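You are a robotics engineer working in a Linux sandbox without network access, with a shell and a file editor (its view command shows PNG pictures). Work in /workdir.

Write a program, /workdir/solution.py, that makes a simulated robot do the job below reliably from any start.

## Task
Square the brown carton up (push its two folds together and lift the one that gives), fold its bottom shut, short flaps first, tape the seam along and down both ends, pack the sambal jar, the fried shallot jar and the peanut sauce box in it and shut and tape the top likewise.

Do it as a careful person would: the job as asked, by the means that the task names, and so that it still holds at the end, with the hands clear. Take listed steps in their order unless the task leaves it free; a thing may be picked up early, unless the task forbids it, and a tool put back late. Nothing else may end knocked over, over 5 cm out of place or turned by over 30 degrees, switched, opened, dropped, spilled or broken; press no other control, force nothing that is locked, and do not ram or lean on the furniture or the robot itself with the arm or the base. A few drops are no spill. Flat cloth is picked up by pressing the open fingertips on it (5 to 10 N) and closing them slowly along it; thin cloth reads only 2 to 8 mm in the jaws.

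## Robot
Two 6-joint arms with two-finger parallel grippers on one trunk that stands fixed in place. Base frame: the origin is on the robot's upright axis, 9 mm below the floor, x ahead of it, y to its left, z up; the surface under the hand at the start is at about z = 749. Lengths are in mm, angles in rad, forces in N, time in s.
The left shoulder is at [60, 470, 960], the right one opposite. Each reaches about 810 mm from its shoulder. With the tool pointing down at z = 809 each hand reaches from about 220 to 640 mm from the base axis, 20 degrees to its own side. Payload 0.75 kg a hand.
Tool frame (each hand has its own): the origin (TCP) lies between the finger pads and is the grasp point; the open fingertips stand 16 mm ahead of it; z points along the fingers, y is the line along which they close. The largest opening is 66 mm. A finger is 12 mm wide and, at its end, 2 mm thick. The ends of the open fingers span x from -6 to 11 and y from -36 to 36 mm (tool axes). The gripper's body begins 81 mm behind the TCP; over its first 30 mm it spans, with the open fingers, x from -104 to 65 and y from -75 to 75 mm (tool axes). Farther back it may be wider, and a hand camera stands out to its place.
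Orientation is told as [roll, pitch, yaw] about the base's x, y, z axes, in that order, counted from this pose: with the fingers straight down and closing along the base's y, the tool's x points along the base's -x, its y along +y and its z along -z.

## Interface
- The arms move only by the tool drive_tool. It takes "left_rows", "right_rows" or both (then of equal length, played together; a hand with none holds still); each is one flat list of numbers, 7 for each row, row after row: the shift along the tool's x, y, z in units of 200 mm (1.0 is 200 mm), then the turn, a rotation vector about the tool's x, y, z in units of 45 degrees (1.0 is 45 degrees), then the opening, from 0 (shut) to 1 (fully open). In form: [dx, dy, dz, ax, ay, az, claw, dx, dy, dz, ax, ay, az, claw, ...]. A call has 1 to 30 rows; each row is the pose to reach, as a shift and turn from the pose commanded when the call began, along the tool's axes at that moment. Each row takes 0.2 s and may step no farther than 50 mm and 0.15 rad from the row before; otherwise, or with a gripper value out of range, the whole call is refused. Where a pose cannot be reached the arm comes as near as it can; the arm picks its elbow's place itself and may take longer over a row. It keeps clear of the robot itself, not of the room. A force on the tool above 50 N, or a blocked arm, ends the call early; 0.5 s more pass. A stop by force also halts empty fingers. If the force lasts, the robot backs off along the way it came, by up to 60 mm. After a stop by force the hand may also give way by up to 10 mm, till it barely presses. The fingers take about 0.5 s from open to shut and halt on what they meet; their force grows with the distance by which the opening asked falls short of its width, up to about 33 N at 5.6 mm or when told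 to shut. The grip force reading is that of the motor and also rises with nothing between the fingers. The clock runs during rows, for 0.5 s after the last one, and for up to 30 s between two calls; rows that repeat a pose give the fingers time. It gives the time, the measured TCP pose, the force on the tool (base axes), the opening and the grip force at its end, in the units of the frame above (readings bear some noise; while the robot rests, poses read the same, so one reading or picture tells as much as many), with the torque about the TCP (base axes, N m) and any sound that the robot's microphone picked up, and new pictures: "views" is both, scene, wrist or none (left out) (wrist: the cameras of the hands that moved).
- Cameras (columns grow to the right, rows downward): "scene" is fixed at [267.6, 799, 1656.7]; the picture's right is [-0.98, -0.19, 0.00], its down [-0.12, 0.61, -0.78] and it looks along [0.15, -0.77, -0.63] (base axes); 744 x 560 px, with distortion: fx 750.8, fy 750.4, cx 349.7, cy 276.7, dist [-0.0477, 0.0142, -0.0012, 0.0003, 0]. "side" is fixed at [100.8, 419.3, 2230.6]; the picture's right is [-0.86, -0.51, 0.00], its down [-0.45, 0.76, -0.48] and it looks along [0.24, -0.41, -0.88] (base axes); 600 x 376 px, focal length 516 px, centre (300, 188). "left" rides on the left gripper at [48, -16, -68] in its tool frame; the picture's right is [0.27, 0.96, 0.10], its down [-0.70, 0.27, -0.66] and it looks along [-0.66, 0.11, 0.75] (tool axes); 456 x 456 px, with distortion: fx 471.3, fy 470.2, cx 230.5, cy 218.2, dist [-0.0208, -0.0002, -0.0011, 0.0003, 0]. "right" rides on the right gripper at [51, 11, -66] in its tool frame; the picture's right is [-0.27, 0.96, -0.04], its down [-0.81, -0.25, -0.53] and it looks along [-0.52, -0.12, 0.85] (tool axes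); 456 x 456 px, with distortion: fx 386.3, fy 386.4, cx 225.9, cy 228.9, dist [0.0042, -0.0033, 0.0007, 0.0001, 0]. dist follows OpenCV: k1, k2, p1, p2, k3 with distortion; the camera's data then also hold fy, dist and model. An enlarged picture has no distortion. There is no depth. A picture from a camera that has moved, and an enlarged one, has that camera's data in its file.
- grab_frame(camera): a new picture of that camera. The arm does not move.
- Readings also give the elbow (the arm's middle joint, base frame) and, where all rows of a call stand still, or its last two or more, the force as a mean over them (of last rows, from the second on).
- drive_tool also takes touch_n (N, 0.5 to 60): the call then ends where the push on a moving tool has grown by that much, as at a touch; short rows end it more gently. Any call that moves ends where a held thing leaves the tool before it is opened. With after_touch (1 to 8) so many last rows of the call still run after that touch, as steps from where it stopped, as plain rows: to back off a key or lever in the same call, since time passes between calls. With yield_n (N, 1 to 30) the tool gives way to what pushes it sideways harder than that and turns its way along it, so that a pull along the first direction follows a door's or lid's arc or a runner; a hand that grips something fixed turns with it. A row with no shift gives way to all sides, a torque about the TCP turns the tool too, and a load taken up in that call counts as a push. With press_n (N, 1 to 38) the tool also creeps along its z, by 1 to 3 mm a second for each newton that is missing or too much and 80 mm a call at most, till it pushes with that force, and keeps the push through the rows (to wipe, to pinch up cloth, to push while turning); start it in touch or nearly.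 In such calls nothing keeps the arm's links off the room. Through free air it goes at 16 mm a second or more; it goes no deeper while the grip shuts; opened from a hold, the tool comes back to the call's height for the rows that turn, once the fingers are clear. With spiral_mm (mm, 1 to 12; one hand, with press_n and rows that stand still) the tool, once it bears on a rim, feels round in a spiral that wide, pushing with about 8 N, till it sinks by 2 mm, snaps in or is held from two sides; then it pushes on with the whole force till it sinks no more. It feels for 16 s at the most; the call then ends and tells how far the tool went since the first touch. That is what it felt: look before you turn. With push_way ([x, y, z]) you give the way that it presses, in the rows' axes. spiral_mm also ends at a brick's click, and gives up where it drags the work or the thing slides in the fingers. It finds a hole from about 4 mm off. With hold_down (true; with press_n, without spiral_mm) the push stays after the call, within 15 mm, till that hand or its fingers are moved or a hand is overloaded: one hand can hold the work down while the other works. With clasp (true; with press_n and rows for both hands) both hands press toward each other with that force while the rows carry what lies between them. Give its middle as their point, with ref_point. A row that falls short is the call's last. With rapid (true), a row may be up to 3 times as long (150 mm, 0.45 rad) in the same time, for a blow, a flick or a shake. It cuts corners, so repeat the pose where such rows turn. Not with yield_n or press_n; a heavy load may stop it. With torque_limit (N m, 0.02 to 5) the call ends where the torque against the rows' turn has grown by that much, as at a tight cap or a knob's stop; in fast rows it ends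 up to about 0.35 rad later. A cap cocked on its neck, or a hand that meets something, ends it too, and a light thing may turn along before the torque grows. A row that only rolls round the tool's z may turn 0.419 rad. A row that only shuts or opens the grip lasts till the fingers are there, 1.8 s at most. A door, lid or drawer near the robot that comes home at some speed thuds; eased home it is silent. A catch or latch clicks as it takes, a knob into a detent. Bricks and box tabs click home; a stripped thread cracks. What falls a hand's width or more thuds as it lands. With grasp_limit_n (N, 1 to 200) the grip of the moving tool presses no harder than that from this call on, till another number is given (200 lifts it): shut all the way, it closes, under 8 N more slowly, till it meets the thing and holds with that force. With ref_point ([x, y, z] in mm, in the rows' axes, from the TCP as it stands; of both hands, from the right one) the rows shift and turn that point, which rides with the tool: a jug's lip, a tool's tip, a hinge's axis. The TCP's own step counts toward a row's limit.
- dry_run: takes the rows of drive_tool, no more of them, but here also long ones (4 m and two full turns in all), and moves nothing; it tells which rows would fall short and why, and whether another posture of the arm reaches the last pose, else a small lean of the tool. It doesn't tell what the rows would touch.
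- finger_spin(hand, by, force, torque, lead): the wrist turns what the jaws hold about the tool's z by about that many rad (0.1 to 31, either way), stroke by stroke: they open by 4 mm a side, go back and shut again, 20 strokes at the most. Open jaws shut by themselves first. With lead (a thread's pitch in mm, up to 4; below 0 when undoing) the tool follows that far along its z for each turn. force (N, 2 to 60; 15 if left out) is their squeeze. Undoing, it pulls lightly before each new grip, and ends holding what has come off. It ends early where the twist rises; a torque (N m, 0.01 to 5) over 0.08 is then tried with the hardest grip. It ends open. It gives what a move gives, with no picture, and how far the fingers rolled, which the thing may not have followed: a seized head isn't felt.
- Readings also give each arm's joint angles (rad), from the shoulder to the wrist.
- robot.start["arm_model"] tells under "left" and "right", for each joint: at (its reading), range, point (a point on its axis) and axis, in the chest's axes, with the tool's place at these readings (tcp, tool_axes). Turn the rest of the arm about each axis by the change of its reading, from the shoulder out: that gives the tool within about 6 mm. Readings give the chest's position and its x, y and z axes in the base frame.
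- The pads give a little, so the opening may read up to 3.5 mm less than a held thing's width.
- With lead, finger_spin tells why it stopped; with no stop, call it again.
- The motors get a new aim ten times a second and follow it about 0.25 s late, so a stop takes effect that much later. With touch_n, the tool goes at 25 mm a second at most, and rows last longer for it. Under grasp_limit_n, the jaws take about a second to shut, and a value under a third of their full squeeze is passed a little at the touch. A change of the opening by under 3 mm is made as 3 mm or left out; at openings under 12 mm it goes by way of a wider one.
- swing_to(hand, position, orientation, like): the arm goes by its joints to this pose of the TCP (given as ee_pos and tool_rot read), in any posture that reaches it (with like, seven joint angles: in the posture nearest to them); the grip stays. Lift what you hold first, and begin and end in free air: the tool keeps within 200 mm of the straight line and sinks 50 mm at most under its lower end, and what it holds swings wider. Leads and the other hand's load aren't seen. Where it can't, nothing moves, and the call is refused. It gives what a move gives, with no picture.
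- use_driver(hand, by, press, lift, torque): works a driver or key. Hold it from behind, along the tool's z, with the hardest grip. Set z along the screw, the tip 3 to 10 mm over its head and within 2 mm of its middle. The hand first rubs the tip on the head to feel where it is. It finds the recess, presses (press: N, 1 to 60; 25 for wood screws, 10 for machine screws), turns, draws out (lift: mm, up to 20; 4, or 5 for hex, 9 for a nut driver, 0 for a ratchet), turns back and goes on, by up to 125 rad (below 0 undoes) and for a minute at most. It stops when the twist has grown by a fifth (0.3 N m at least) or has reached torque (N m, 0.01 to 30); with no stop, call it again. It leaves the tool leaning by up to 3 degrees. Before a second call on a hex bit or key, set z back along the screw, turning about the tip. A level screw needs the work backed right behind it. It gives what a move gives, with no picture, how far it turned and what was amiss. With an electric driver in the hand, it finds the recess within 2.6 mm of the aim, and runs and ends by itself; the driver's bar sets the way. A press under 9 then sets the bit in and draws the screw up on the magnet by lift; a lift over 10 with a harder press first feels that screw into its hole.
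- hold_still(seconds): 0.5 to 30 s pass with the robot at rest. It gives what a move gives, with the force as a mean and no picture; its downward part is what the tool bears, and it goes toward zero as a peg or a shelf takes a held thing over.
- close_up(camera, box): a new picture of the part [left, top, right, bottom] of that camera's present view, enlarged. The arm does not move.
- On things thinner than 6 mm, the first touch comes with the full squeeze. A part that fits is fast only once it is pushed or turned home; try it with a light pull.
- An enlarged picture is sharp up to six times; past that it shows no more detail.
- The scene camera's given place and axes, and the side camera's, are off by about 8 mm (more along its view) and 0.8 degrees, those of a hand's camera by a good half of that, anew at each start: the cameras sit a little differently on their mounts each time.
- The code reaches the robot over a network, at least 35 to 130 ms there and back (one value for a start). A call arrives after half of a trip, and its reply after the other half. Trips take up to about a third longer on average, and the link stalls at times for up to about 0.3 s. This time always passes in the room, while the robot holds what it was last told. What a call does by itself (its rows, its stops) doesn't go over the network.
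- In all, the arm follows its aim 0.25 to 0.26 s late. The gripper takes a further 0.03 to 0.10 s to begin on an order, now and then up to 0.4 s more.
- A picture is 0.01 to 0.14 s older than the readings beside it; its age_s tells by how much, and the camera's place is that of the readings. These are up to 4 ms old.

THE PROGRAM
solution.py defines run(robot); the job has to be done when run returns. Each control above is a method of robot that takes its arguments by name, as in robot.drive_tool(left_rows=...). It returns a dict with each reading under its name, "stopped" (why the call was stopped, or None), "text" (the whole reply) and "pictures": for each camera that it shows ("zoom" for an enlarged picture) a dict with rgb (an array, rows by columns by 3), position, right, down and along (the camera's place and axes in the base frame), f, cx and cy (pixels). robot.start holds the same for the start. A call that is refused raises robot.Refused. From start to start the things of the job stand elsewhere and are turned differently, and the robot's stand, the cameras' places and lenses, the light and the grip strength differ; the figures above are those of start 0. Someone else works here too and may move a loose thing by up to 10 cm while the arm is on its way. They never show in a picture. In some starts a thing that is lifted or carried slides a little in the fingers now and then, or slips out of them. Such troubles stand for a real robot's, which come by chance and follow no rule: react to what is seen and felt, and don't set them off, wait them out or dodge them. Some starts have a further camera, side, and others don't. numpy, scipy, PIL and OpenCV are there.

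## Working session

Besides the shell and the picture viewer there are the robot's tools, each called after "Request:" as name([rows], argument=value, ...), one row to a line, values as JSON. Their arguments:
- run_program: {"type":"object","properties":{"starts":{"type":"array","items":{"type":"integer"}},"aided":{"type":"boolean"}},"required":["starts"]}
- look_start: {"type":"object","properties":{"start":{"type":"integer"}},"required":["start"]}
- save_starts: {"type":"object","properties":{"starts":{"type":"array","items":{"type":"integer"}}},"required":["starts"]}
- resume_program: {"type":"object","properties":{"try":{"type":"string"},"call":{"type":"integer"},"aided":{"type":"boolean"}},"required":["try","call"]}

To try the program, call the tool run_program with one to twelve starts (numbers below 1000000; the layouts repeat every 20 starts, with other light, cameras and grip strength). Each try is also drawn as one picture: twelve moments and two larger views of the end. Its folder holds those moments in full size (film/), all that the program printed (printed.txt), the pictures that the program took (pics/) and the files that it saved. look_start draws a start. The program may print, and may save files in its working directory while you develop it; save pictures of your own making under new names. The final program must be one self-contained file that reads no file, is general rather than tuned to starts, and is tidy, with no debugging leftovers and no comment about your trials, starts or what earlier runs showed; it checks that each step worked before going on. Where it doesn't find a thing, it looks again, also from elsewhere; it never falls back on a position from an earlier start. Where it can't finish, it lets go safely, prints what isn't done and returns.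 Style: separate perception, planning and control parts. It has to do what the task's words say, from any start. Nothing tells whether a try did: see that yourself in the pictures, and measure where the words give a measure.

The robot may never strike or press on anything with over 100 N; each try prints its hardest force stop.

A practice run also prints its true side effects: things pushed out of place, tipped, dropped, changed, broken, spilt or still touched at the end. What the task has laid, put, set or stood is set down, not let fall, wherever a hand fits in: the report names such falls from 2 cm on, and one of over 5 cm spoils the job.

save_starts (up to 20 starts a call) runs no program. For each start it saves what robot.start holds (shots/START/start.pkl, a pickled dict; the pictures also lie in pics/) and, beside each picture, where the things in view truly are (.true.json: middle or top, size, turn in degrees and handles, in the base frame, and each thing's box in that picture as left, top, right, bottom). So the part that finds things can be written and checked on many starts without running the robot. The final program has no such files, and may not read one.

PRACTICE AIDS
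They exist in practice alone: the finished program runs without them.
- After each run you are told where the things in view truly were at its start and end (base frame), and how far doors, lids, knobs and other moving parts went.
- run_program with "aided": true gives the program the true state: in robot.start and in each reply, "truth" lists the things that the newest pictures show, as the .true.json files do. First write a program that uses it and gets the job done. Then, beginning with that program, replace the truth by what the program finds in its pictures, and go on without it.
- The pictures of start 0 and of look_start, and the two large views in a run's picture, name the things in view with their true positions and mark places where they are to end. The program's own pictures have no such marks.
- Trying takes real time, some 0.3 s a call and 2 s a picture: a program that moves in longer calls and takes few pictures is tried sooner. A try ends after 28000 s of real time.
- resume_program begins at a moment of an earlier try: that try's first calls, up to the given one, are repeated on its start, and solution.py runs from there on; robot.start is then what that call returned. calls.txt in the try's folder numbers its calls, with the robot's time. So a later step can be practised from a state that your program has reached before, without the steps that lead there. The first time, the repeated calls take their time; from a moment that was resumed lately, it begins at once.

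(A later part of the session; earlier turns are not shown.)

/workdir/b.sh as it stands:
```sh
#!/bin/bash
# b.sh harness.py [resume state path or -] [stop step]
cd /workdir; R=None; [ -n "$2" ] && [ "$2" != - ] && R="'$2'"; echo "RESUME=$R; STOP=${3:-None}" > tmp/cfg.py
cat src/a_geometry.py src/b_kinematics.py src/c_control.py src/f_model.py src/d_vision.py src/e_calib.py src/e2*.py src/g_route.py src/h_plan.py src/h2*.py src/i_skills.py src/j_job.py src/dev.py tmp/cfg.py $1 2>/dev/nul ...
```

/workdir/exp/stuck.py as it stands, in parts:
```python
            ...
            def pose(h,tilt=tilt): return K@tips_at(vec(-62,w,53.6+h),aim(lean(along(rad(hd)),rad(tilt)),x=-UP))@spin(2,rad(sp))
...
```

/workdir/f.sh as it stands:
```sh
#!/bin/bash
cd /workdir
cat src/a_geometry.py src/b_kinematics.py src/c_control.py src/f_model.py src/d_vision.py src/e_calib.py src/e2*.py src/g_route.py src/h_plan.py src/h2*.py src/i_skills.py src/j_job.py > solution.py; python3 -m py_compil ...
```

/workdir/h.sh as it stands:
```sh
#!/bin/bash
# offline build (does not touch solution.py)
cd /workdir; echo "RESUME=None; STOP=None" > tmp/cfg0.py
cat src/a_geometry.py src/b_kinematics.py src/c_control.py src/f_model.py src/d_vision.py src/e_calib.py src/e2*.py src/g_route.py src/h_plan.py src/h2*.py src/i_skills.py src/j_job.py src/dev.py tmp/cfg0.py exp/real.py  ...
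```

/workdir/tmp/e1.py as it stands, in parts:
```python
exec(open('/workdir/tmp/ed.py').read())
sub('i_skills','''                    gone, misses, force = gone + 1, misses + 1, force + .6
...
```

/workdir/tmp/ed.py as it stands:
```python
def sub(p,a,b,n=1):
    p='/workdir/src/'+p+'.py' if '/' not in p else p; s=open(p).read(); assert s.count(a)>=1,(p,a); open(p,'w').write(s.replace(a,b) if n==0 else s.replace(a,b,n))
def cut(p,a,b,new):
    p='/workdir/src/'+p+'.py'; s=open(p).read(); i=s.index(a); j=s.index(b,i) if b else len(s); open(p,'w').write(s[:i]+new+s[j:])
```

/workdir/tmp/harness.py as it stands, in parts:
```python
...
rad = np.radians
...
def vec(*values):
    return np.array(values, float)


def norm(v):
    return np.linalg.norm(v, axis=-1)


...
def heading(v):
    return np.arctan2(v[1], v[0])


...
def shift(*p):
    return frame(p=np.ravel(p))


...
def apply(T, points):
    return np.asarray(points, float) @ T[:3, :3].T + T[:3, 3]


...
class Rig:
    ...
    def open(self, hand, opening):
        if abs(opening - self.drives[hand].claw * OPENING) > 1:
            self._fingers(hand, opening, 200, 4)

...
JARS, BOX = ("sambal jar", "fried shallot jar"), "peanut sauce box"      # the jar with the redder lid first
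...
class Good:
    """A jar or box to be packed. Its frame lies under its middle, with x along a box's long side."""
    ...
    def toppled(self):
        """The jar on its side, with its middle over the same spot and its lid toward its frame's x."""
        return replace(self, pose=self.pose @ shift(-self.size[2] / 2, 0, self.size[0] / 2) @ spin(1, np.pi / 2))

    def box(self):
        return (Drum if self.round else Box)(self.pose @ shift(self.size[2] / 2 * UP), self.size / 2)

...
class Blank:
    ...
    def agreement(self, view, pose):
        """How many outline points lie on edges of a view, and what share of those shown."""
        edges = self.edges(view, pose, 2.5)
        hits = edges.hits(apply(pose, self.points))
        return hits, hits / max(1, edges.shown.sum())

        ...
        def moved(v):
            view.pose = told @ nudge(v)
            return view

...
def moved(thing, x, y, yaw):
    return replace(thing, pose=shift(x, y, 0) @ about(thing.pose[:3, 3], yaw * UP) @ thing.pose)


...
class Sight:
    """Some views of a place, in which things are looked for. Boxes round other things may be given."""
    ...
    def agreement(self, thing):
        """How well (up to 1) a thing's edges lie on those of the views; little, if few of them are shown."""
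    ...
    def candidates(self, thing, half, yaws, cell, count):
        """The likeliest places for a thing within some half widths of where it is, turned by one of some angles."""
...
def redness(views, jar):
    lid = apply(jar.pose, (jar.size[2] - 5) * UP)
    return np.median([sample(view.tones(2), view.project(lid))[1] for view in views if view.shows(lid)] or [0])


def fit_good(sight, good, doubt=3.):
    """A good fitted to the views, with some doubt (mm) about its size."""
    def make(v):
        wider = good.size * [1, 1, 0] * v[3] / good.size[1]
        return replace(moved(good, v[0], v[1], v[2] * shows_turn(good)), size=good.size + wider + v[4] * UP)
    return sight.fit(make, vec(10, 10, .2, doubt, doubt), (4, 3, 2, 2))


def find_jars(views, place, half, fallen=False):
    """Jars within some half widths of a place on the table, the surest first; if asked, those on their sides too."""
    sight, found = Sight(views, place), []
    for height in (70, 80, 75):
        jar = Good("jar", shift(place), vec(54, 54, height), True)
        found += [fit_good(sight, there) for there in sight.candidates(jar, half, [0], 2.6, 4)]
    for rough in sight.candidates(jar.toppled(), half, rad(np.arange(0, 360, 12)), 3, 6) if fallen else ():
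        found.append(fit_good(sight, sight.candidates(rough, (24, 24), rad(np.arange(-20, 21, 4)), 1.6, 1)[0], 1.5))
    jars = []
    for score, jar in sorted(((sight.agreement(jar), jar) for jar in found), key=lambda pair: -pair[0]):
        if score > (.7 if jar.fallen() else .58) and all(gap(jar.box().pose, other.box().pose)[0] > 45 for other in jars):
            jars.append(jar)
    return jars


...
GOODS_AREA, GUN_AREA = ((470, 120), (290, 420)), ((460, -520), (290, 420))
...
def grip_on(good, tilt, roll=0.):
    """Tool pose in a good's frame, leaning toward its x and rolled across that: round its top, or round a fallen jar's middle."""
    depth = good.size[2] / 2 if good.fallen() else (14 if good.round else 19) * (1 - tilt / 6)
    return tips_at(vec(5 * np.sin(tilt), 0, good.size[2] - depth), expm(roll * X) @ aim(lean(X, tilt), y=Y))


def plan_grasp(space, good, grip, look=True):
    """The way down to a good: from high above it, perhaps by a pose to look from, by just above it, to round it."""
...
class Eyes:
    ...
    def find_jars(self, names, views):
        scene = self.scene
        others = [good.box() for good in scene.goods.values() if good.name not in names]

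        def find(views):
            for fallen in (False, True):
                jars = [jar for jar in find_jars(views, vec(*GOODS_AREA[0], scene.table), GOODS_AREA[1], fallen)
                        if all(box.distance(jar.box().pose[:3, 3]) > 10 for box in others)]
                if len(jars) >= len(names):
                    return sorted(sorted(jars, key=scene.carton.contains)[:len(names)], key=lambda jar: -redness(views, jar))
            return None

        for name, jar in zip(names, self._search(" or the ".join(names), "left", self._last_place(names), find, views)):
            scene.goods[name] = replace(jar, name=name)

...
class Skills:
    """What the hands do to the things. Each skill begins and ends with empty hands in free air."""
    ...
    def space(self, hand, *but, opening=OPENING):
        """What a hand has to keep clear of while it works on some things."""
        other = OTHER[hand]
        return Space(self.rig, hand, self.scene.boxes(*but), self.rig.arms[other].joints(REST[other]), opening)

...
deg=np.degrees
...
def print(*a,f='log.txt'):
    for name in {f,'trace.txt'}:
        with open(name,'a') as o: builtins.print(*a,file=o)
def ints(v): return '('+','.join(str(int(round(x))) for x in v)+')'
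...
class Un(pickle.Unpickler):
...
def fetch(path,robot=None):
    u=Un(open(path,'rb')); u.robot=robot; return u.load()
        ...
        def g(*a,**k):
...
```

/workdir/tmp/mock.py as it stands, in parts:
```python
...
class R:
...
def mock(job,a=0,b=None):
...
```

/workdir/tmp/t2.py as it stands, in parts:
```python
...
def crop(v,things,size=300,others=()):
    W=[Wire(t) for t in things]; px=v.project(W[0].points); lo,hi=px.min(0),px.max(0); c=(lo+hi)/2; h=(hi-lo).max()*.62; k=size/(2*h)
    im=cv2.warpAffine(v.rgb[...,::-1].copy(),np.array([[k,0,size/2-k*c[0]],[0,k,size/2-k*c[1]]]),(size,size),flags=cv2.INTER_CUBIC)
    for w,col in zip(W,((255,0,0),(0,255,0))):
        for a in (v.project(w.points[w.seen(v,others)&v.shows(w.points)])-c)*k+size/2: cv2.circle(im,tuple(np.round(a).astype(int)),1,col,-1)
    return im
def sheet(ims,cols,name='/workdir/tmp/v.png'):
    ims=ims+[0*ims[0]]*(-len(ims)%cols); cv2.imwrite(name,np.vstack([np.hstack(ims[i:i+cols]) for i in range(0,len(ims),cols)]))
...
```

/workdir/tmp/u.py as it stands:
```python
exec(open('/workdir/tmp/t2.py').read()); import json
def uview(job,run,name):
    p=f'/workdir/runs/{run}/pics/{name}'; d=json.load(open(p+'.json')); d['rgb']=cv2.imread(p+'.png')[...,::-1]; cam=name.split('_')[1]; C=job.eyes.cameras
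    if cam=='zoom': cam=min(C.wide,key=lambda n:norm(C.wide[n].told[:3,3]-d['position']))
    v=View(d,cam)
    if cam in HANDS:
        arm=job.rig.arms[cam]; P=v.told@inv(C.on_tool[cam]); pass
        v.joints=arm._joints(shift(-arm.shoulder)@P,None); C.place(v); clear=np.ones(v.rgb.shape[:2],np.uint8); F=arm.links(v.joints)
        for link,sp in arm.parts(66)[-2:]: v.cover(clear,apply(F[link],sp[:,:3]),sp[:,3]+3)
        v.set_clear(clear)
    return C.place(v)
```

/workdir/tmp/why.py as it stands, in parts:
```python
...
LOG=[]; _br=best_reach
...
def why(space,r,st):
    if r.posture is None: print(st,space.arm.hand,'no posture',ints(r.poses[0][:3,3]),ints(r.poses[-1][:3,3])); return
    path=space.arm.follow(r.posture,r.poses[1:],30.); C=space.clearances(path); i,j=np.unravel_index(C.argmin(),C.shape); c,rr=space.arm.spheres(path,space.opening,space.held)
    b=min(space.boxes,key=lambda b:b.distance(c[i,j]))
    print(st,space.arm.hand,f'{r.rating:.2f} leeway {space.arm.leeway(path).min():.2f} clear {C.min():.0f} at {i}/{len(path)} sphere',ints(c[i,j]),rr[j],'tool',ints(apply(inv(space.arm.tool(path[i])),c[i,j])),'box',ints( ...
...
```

View /workdir/tmp/v.png

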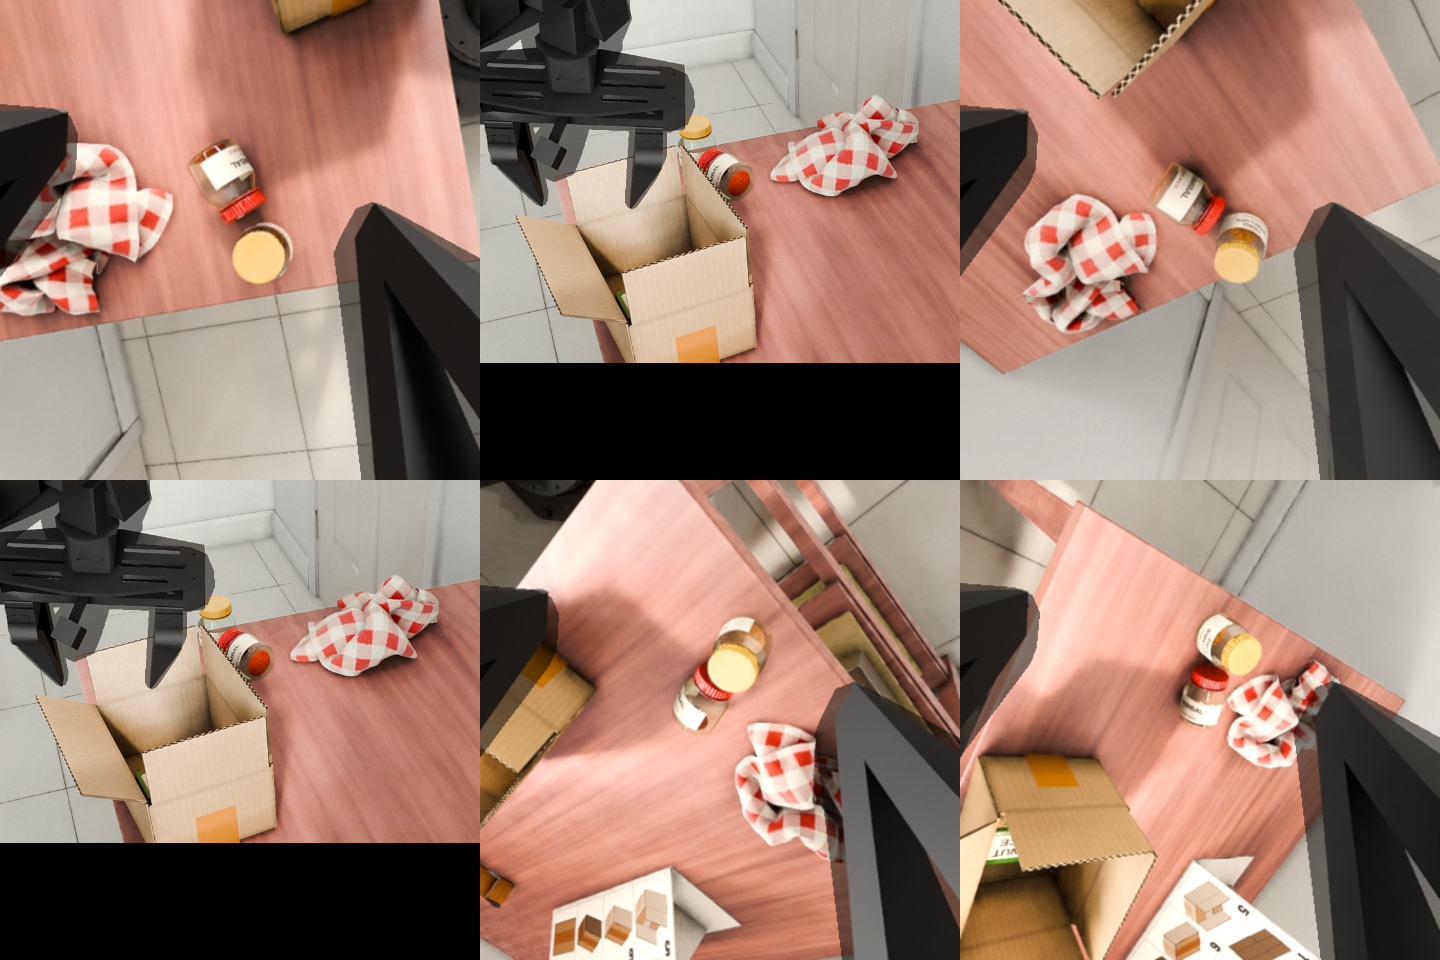

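```bash
cd /workdir && cat > tmp/r14.py <<'E'
exec(open('/workdir/tmp/rp.py').read())
ims=[]
for p in sorted(glob.glob('/workdir/runs/0[6-8]*/see*_jars.pkl')):
    try: d=fetch(p)
    except Exception as e: continue
    F=[n for n in JARS if n in d['truth'] and d['truth'][n]['tilt']>60]
    if not F: continue
    t=d['truth'][F[0]]; V=d['views']; sc=d['scene']; place=vec(*GOODS_AREA[0],sc.table); S=Sight(V,place); c=apply(d['off'],t['centre'])
    jar=Good('jar',shift(c[0],c[1],sc.table),vec(54,54,75),True).toppled()
    f=fit_good(S,S.candidates(jar,(10,10),rad(np.arange(0,360,4)),1.6,1)[0] if 0 else max((S.candidates(moved(Good('jar',shift(c[0],c[1],sc.table),vec(54,54,75),True),0,0,y).toppled(),(8,8),[0],1.6,1)[0] for y in rad(np.arange(0,360,6))),key=S.agreement),1.5)
    j0=Good('jar',shift(place),vec(54,54,75),True).toppled(); R=S.candidates(j0,GOODS_AREA[1],rad(np.arange(0,360,12)),3,16)
    G=[fit_good(S,S.candidates(r,(24,24),rad(np.arange(-20,21,4)),1.6,1)[0],1.5) for r in R]
    print(p[14:-9],F[0][:3],''.join(v.camera[:2] for v in V),f'true {S.agreement(f):.2f}',[round(Sight([v],place).agreement(f),2).item() for v in V],'|',' '.join(('*' if norm((g.box().pose[:3,3]-c)[:2])<12 else '')+'%.0f'%(100*S.agreement(g)) for g in G),flush=True)
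    if len(ims)<12: ims+=[crop(v,[f],260) for v in V[:2]]
sheet(ims,6)
E
python3 tmp/r14.py
```

```text
067_start27/see100 fri lescsi true 0.82 [0.77, 0.9, 0.77] | 51 56 *82 56 54 52 54 *49 *82 51 50 51 51 54 56 *24
067_start27/see104 fri lescsi true 0.81 [0.76, 0.91, 0.75] | *81 51 52 52 58 *55 52 54 *82 58 50 53 44 *81 44 23
067_start27/see108 fri lescsi true 0.85 [0.86, 0.91, 0.75] | 58 *85 58 59 59 58 *85 58 58 *85 61 *50 58 58 51 33
067_start27/see112 fri lescsi true 0.76 [0.57, 0.93, 0.78] | 50 *77 58 51 50 50 56 *77 50 *49 56 37 50 52 55 50
085_start100/see545 sam lesc true 0.58 [0.58, 0.57] | *54 *58 *56 *54 *58 *45 *57 35 40 39 *58 *58 34 *55 22 40
085_start100/see548 sam lesc true 0.65 [0.72, 0.57] | *52 *40 *54 *64 *57 36 39 *56 *64 19 44 *57 *65 42 23 39
085_start100/see550 sam lele true 0.59 [0.72, 0.5] | *59 34 *59 54 41 *59 34 *39 32 33 44 32 53 33 *44 53
085_start100/see552 sam lele true 0.62 [0.49, 0.76] | *62 *62 31 *41 33 28 33 60 27 *62 *46 39 30 60 33 *62
```

View /workdir/tmp/v.png

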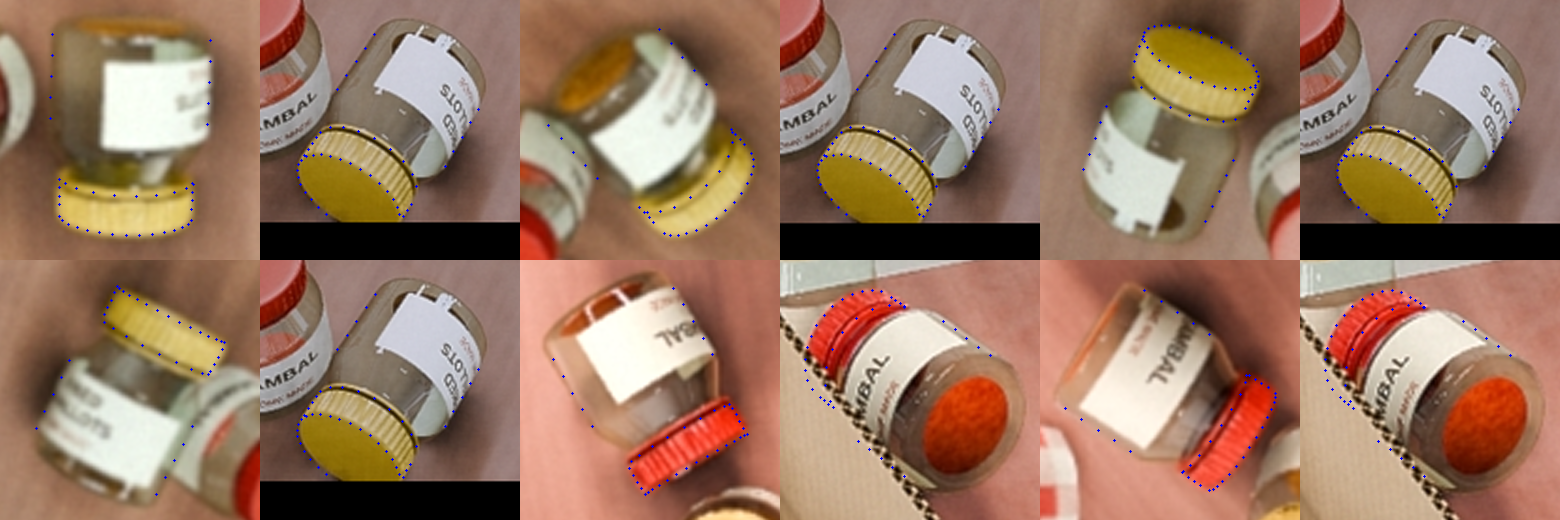

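```bash
cd /workdir && python3 - <<'E'
exec(open('tmp/ed.py').read())
sub('e2_wire','''def find_jars(views, place, half, fallen=False):
    """Jars within some half widths of a place on the table, the surest first; if asked, those on their sides too."""''','''def find_jars(views, place, half, fallen=None):
    """Jars within some half widths of a place on the table, the surest first.

    Given the agreement that a fallen one needs, those on their sides are found too.
    """''')
sub('e2_wire',"(.7 if jar.fallen() else .58)","(fallen if jar.fallen() else .58)")
sub('h2_eyes','''if good.name not in names]

        def find(views):
            for fallen in (False, True):''','''if good.name not in names]
        enough = itertools.count(.68, -.06)      # each look that misses a jar makes it likelier that it lies on its side

        def find(views):
            for fallen in (None, next(enough)):''')
E
./h.sh; cat tmp/mock.py | cut -c1-260; cat tmp/b5.py | cut -c1-260
```

```text
"""offline dry run with a perfect robot and a world that follows the plans: python3 tmp/mock.py RUN/stateN.pkl ..."""
exec(open('/workdir/tmp/t2.py').read()); os.chdir('/tmp/mock')
Rig.joints=lambda s,h: s.drives[h].goal
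Rig.opening=lambda s,h: s.drives[h].claw*66 or s.w.get(h,0)
def _grip(s,h,force=200): s.drives[h].claw=0; s.w[h]=21 if force==200 else 44; return s.w[h]
def _open(s,h,o): s.drives[h].claw=o/66; s.w[h]=0
Rig.restart=lambda *a,**k:None; Rig.grip=_grip; Rig.open=_open; Rig.w={}
Rig.lag=lambda s,h: vec(0,0,4*('depth' in sys._getframe(1).f_locals))
class R:
    Refused=KeyError
    def __getattr__(s,n): return lambda **k: dict(stopped=None,text='',heard='rip')
Eyes._confirm=lambda s,n,t,v:t
for n in('find_box','find_jars','find_gun','find_packed','find_carton'): setattr(Eyes,n,lambda *a:None)
Eyes.check_hold=lambda s,*a:Gun.GRASP
Eyes._overview=lambda *a:[]; Cameras.take=lambda *a:None
RETRY=os.environ.get("RETRY")
def mock(job,a=0,b=None):
    for name,done,act in job.steps()[a:b]:
        try:
            job.nudge=0
            if RETRY: job.achieve(name,done,act)
            for k in range(4):
                if not done(): act()
            assert done()
        except Exception as e: return f'FAIL {name} {e!r} {[(f.name,f.lineno) for f in traceback.extract_tb(e.__traceback__)[1:]]}'
    return 'ok'
if __name__=='__main__':
  for path in sys.argv[1:]:
    job,i,n,T=fetch('/workdir/runs/'+path,R()); t0=time.time(); print(path,mock(job,i),round(time.time()-t0))
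import sys; A=sys.argv[1:]; sys.argv=sys.argv[:1]; exec(open('/workdir/tmp/why.py').read())
rs=np.random.default_rng(1); _c=Skills.carry; L=[]
def carry(s,p):
    if p.there.name==name: L.append(f"{p.hand[0]}{p.rating:.1f}{'L' if p.there.fallen() else ''}")
    _c(s,p)
Skills.carry=carry; name=BOX if A[0]=='box' else JARS[1]
for k in range(14):
    r=['067_start13/state59','067_start27/state61','067_start6/state59','067_start15/state59'][k%4]
    j,i,n,T=fetch(f'/workdir/runs/{r}.pkl',R()); sc=j.scene; g=sc.goods[name]
    while True:
        x,y,a=rs.uniform((500,-60,0),(630,250,360)) if name==BOX else rs.uniform((300,-60,0),(600,400,360))
        h=replace(g,pose=planar(x,y,sc.table,rad(a))); h=h if name==BOX else h.toppled()
        if room_round(h.box(),sc.boxes('table',name))>20 and inside(sc.corner,h.pose[:3,3])>40: break
    sc.goods[name]=h; L.clear(); t0=time.time(); m=mock(j,1,2); print(r[9:11],ints((x,y,a)),L,m[:75],round(time.time()-t0),flush=True)
```

```bash
cd /workdir && cat > tmp/r15.py <<'E'
import sys; sys.argv=sys.argv[:1]; exec(open('/workdir/tmp/why.py').read())
_c=Skills.carry
def carry(s,p): print('  carry',p.there.name,p.hand,round(p.pick.rating,2),round(p.put.rating,2),ints(p.there.pose[:3,3]),p.there.fallen()); _c(s,p)
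Skills.carry=carry
job,i,n,T=fetch('/workdir/runs/085_start100/fail.pkl',R()); sc=job.scene
d=fetch('/workdir/runs/085_start100/see548_jars.pkl'); J=find_jars(d['views'],vec(*GOODS_AREA[0],sc.table),GOODS_AREA[1],.62)
print([(g.name,ints(g.pose[:3,3])) for g in sc.goods.values()])
for name,j in zip(JARS,sorted(J,key=lambda j:-redness(d['views'],j))): sc.goods[name]=replace(j,name=name); print(name,ints(j.box().pose[:3,3]),j.fallen(),deg(heading(j.pose[:,2])))
for b in sc.fixtures: print(ints(b.pose[:3,3]-b.half),ints(b.pose[:3,3]+b.half))
print(mock(job,i,i+1))
for t in (55,66,90,110,125):
    LOG.clear(); plan_grasp(job.skills.space('left',JARS[0]),sc.goods[JARS[0]],grip_on(sc.goods[JARS[0]],rad(t))); why(*LOG[-1])
E
python3 tmp/r15.py 2>&1 | cut -c1-220 | uniq | tail -32
```

```text
[('peanut sauce box', '(410,13,755)'), ('sambal jar', '(594,214,748)'), ('fried shallot jar', '(569,308,748)')]
sambal jar (583,244,775) True 104.0638938495691
fried shallot jar (566,319,786) False 0.0
(798,-552,717) (998,-101,1047)
(682,152,748) (818,198,764)
(712,152,748) (848,198,775)
(657,197,748) (818,248,786)
(687,197,748) (848,248,811)
(657,247,748) (818,298,779)
(687,247,748) (848,298,799)
(697,297,748) (818,343,779)
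(727,297,748) (848,343,799)
  carry sambal jar left 0.83 1 (592,216,748) False
  carry sambal jar left 1 1 (404,-53,755) False
  carry fried shallot jar left 1 0.82 (399,81,755) False
ok
['<module>', 'plan_grasp'] left -0.63 leeway 0.19 clear -13 at 2/7 sphere (288,-68,883) 15.0 tool (56,-8,-83) box (317,11,864) (2,97,36) -13
['<module>', 'plan_grasp'] left -0.72 leeway 0.09 clear -16 at 4/7 sphere (338,33,850) 15.0 tool (56,-8,-83) box (317,11,864) (2,97,36) -16
['<module>', 'plan_grasp'] left -1.33 leeway 0.20 clear -28 at 4/7 sphere (292,4,874) 30.0 tool (-12,0,-115) box (317,11,864) (2,97,36) -28
['<module>', 'plan_grasp'] left -1.47 leeway 0.03 clear -31 at 6/7 sphere (295,112,747) 30.0 tool (0,0,-200) box (825,-150,374) (675,1050,374) -31
['<module>', 'plan_grasp'] left no posture (399,-45,922) (399,-45,812)
```

```bash
cd /workdir && cat exp/real.py > exp/rev.py && echo "PRE[8]=lambda job,tap: job.eyes.find_goods()" >> exp/rev.py && ./b.sh exp/rev.py 085_start100/fail.pkl 9 && tail -3 runs/085_start100/calls.txt
```

```text
551 1184.2 s drive_tool
552 1184.3 s grab_frame
553 1192.6 s grab_frame
```

Request:
resume_program(try="085_start100", call=552, aided=true)

```text
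start 100: the program ran to its end; ended at 1366 s after 86 calls; force stops 0; side effects: none; picture: runs/086_start100/film.png
truly, at the start (base frame, mm): sambal jar middle [459.0, 84.0, 785.0], turned -77.0 degrees; brown carton inside top [431.0, -209.0, 822.0], turned -113.0 degrees; fried shallot jar middle [437.0, -5.0, 785.0], turned -99.0 degrees; peanut sauce box middle [567.0, 11.0, 768.0], turned -53.0 degrees; brown carton back bottom flap middle [338.0, -321.0, 759.0], turned to 0.0 degrees (shut 90.0, open 0.0); brown carton right bottom flap middle [330.0, -351.0, 753.0], turned to -0.0 degrees (shut 90.0, open 0.0); brown carton back wall middle [415.0, -354.0, 759.0], turned to 178.0 degrees (shut 90.0, open 0.0); brown carton right wall middle [403.0, -382.0, 753.0], turned to 2.0 degrees (shut 90.0, open 0.0); brown carton front bottom flap middle [393.0, -193.0, 750.0], turned to 0.0 degrees (shut 90.0, open 0.0); brown carton left bottom flap middle [408.0, -166.0, 757.0], turned to 0.0 degrees (shut 90.0, open 0.0); brown carton back top flap middle [492.0, -387.0, 759.0], turned to 0.0 degrees (shut 90.0, open 0.0); brown carton left wall middle [482.0, -198.0, 757.0], turned to 2.0 degrees (shut 90.0, open 0.0); brown carton right top flap middle [477.0, -413.0, 753.0], turned to -0.0 degrees (shut 90.0, open 0.0); brown carton front top flap middle [547.0, -258.0, 750.0], turned to 0.0 degrees (shut 90.0, open 0.0); brown carton left top flap middle [555.0, -229.0, 757.0], turned to 0.0 degrees (shut 90.0, open 0.0); red tape gun middle [495.0, -620.0, 778.0], turned 52.0 degrees
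truly, at the end (base frame, mm): brown carton middle [484.0, 18.0, 798.0], turned -88.0 degrees; sambal jar middle [397.0, -54.0, 792.0], turned 141.0 degrees; brown carton inside top [413.0, 15.0, 756.0], turned -88.0 degrees; fried shallot jar middle [392.0, 79.0, 792.0], turned 44.0 degrees; peanut sauce box middle [403.0, 13.0, 771.0], turned -178.0 degrees; brown carton right top flap middle [417.0, -87.0, 878.0], turned to 0.0 degrees (shut 90.0, open 0.0); brown carton left top flap middle [408.0, 116.0, 878.0], turned to 0.4 degrees (shut 90.0, open 0.0); brown carton back top flap middle [310.0, 10.0, 864.0], turned to -60.7 degrees (shut 90.0, open 0.0); brown carton right wall middle [417.0, -87.0, 798.0], turned to 89.8 degrees (shut 90.0, open 0.0); brown carton left wall middle [408.0, 116.0, 798.0], turned to 89.8 degrees (shut 90.0, open 0.0); brown carton front top flap middle [485.0, 18.0, 882.0], turned to -0.3 degrees (shut 90.0, open 0.0); brown carton back wall middle [341.0, 12.0, 798.0], turned to 90.2 degrees (shut 90.0, open 0.0); brown carton right bottom flap middle [415.0, -51.0, 754.0], turned to 89.7 degrees (shut 90.0, open 0.0); brown carton left bottom flap middle [410.0, 81.0, 754.0], turned to 89.7 degrees (shut 90.0, open 0.0); brown carton back bottom flap middle [376.0, 13.0, 750.0], turned to 90.0 degrees (shut 90.0, open 0.0); brown carton front bottom flap middle [449.0, 16.0, 750.0], turned to 90.0 degrees (shut 90.0, open 0.0)
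truly, parts that move: brown carton back bottom flap turns from 90 (shut) to 0 (open) degrees: 0 at the start, 0 to 90.3 on the way, 90 at the end; brown carton right bottom flap turns from 90 (shut) to 0 (open) degrees: -0 at the start, -0 to 99 on the way, 89.7 at the end; brown carton back wall turns from 90 (shut) to 0 (open) degrees: 178 at the start, 45 to 178 on the way, 90.2 at the end; brown carton right wall turns from 90 (shut) to 0 (open) degrees: 2 at the start, 2 to 135 on the way, 89.8 at the end; brown carton front bottom flap turns from 90 (shut) to 0 (open) degrees: 0 at the start, 0 to 90.3 on the way, 90 at the end; brown carton left bottom flap turns from 90 (shut) to 0 (open) degrees: 0 at the start, 0 to 99 on the way, 89.7 at the end; brown carton back top flap turns from 90 (shut) to 0 (open) degrees: 0 at the start, -102.6 to 2 on the way, -60.7 at the end; brown carton left wall turns from 90 (shut) to 0 (open) degrees: 2 at the start, 2 to 135 on the way, 89.8 at the end
```

```bash
cd /workdir && ./f.sh; ls runs/083_start120/film; cat > tmp/ends.py <<'E'
import sys,glob,os,cv2,numpy as np
ims=[]
for d in sorted(glob.glob(f'/workdir/runs/{sys.argv[1]}_start*')):
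    for cam in ('left','right'):
        P=sorted(glob.glob(f'{d}/pics/*_{cam}.png'),key=lambda p:int(os.path.basename(p).split('_')[0])); n=lambda p:int(os.path.basename(p).split('_')[0])
        if cam=='left': p=P[-1]; last=n(p)
        else: p=[q for q in P if n(q)>last][0]
        im=cv2.resize(cv2.imread(p),(300,300),interpolation=cv2.INTER_AREA); cv2.putText(im,d.split('start')[1]+' '+os.path.basename(p)[:-4],(4,16),0,.55,(0,255,255),2); ims.append(im)
ims+=[0*ims[0]]*(-len(ims)%6); cv2.imwrite('/workdir/tmp/v.png',np.vstack([np.hstack(ims[i:i+6]) for i in range(0,len(ims),6)]))
E
python3 tmp/ends.py 083
```

```text
00_0s.png
01_39s.png
02_96s.png
03_163s.png
04_228s.png
05_321s.png
06_526s.png
07_729s.png
08_898s.png
09_1064s.png
10_1311s.png
11_1481s.png
```

View /workdir/tmp/v.png

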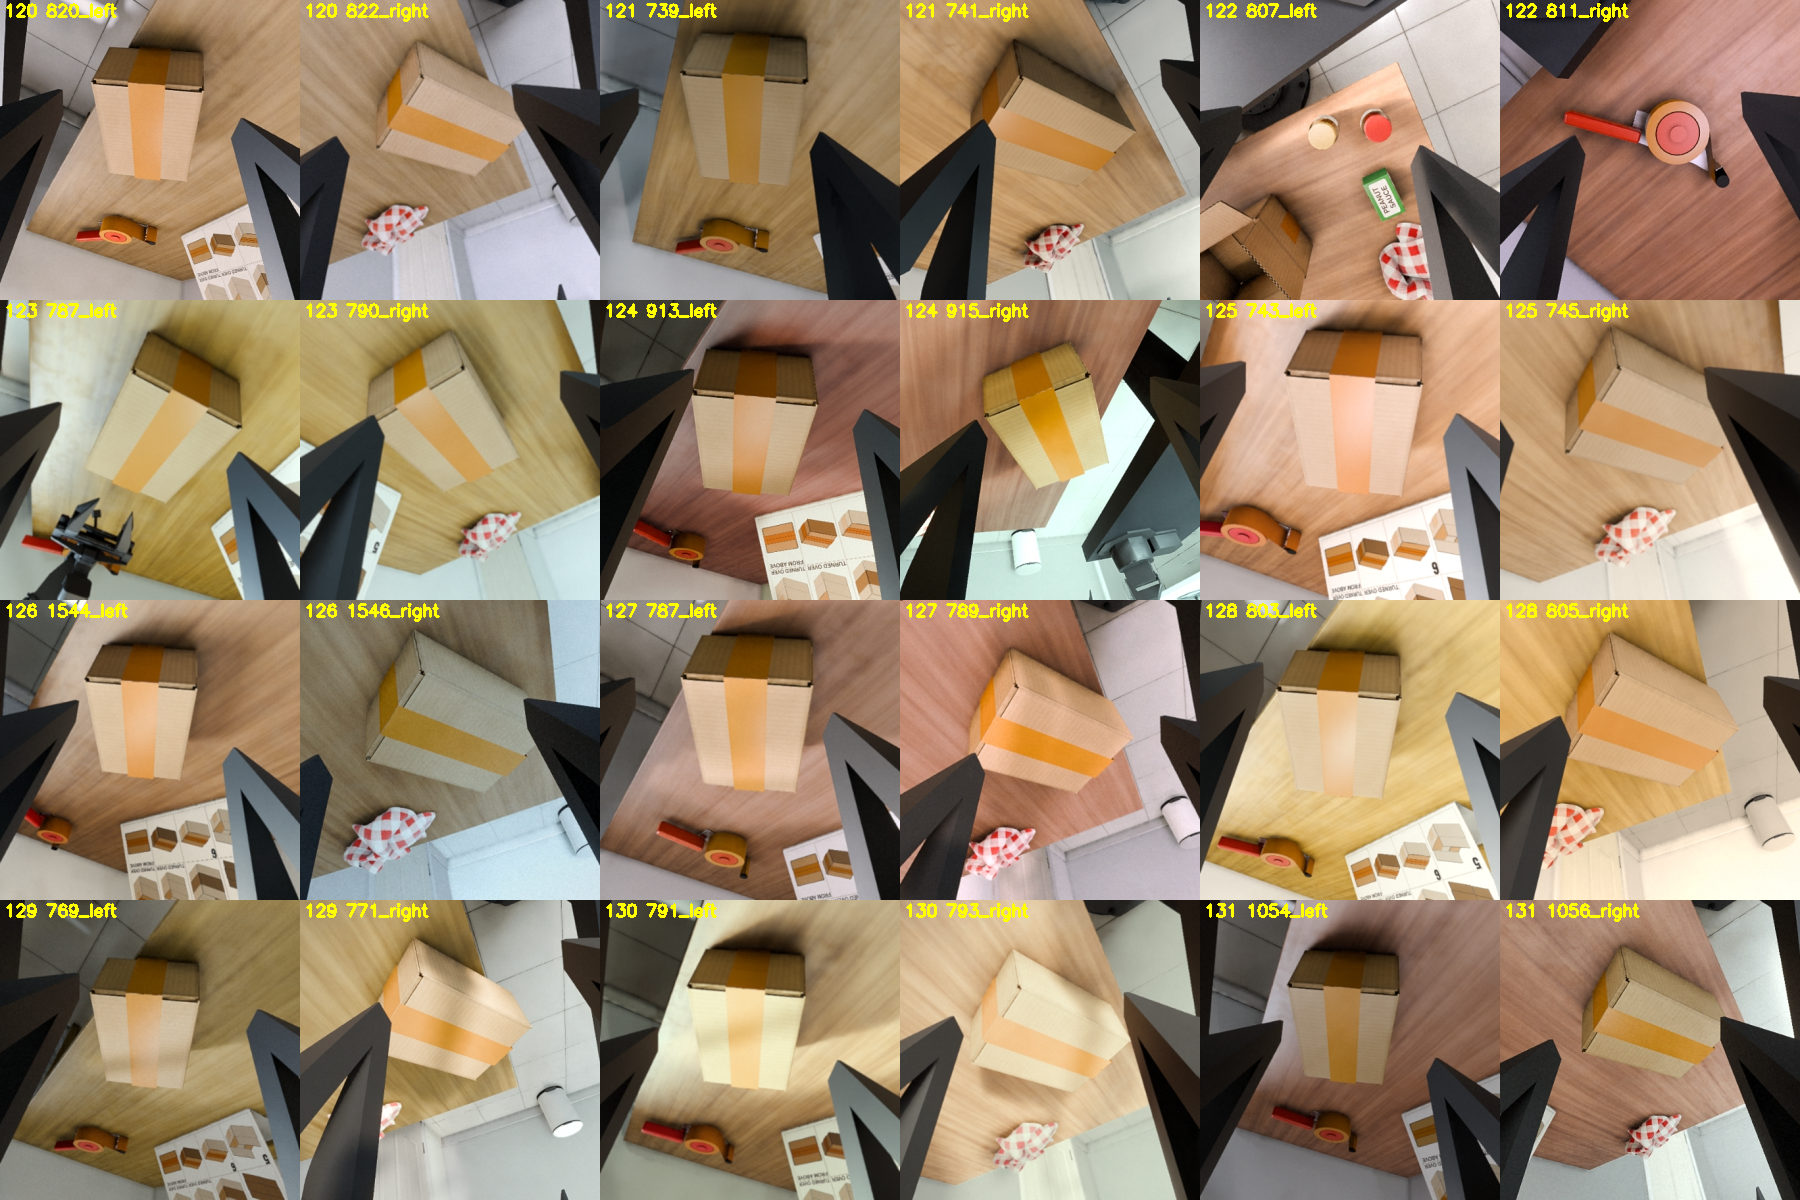

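```bash
cd /workdir && cp solution.py old/final_087.py && python3 -c "import ast;ast.parse(open('solution.py').read())" && wc solution.py && awk '{ if (length($0)>130) c++ } END {print c}' solution.py && grep -n "open(\|pickle\|truth" solution.py | head
```

```text
  3060  18327 151025 solution.py
14
583:    def open(self, hand, opening):
614:        self.open(hand, opening)
2231:        self.rig.open(hand, OPENING)
2430:            self.rig.open(hand, opening)
```

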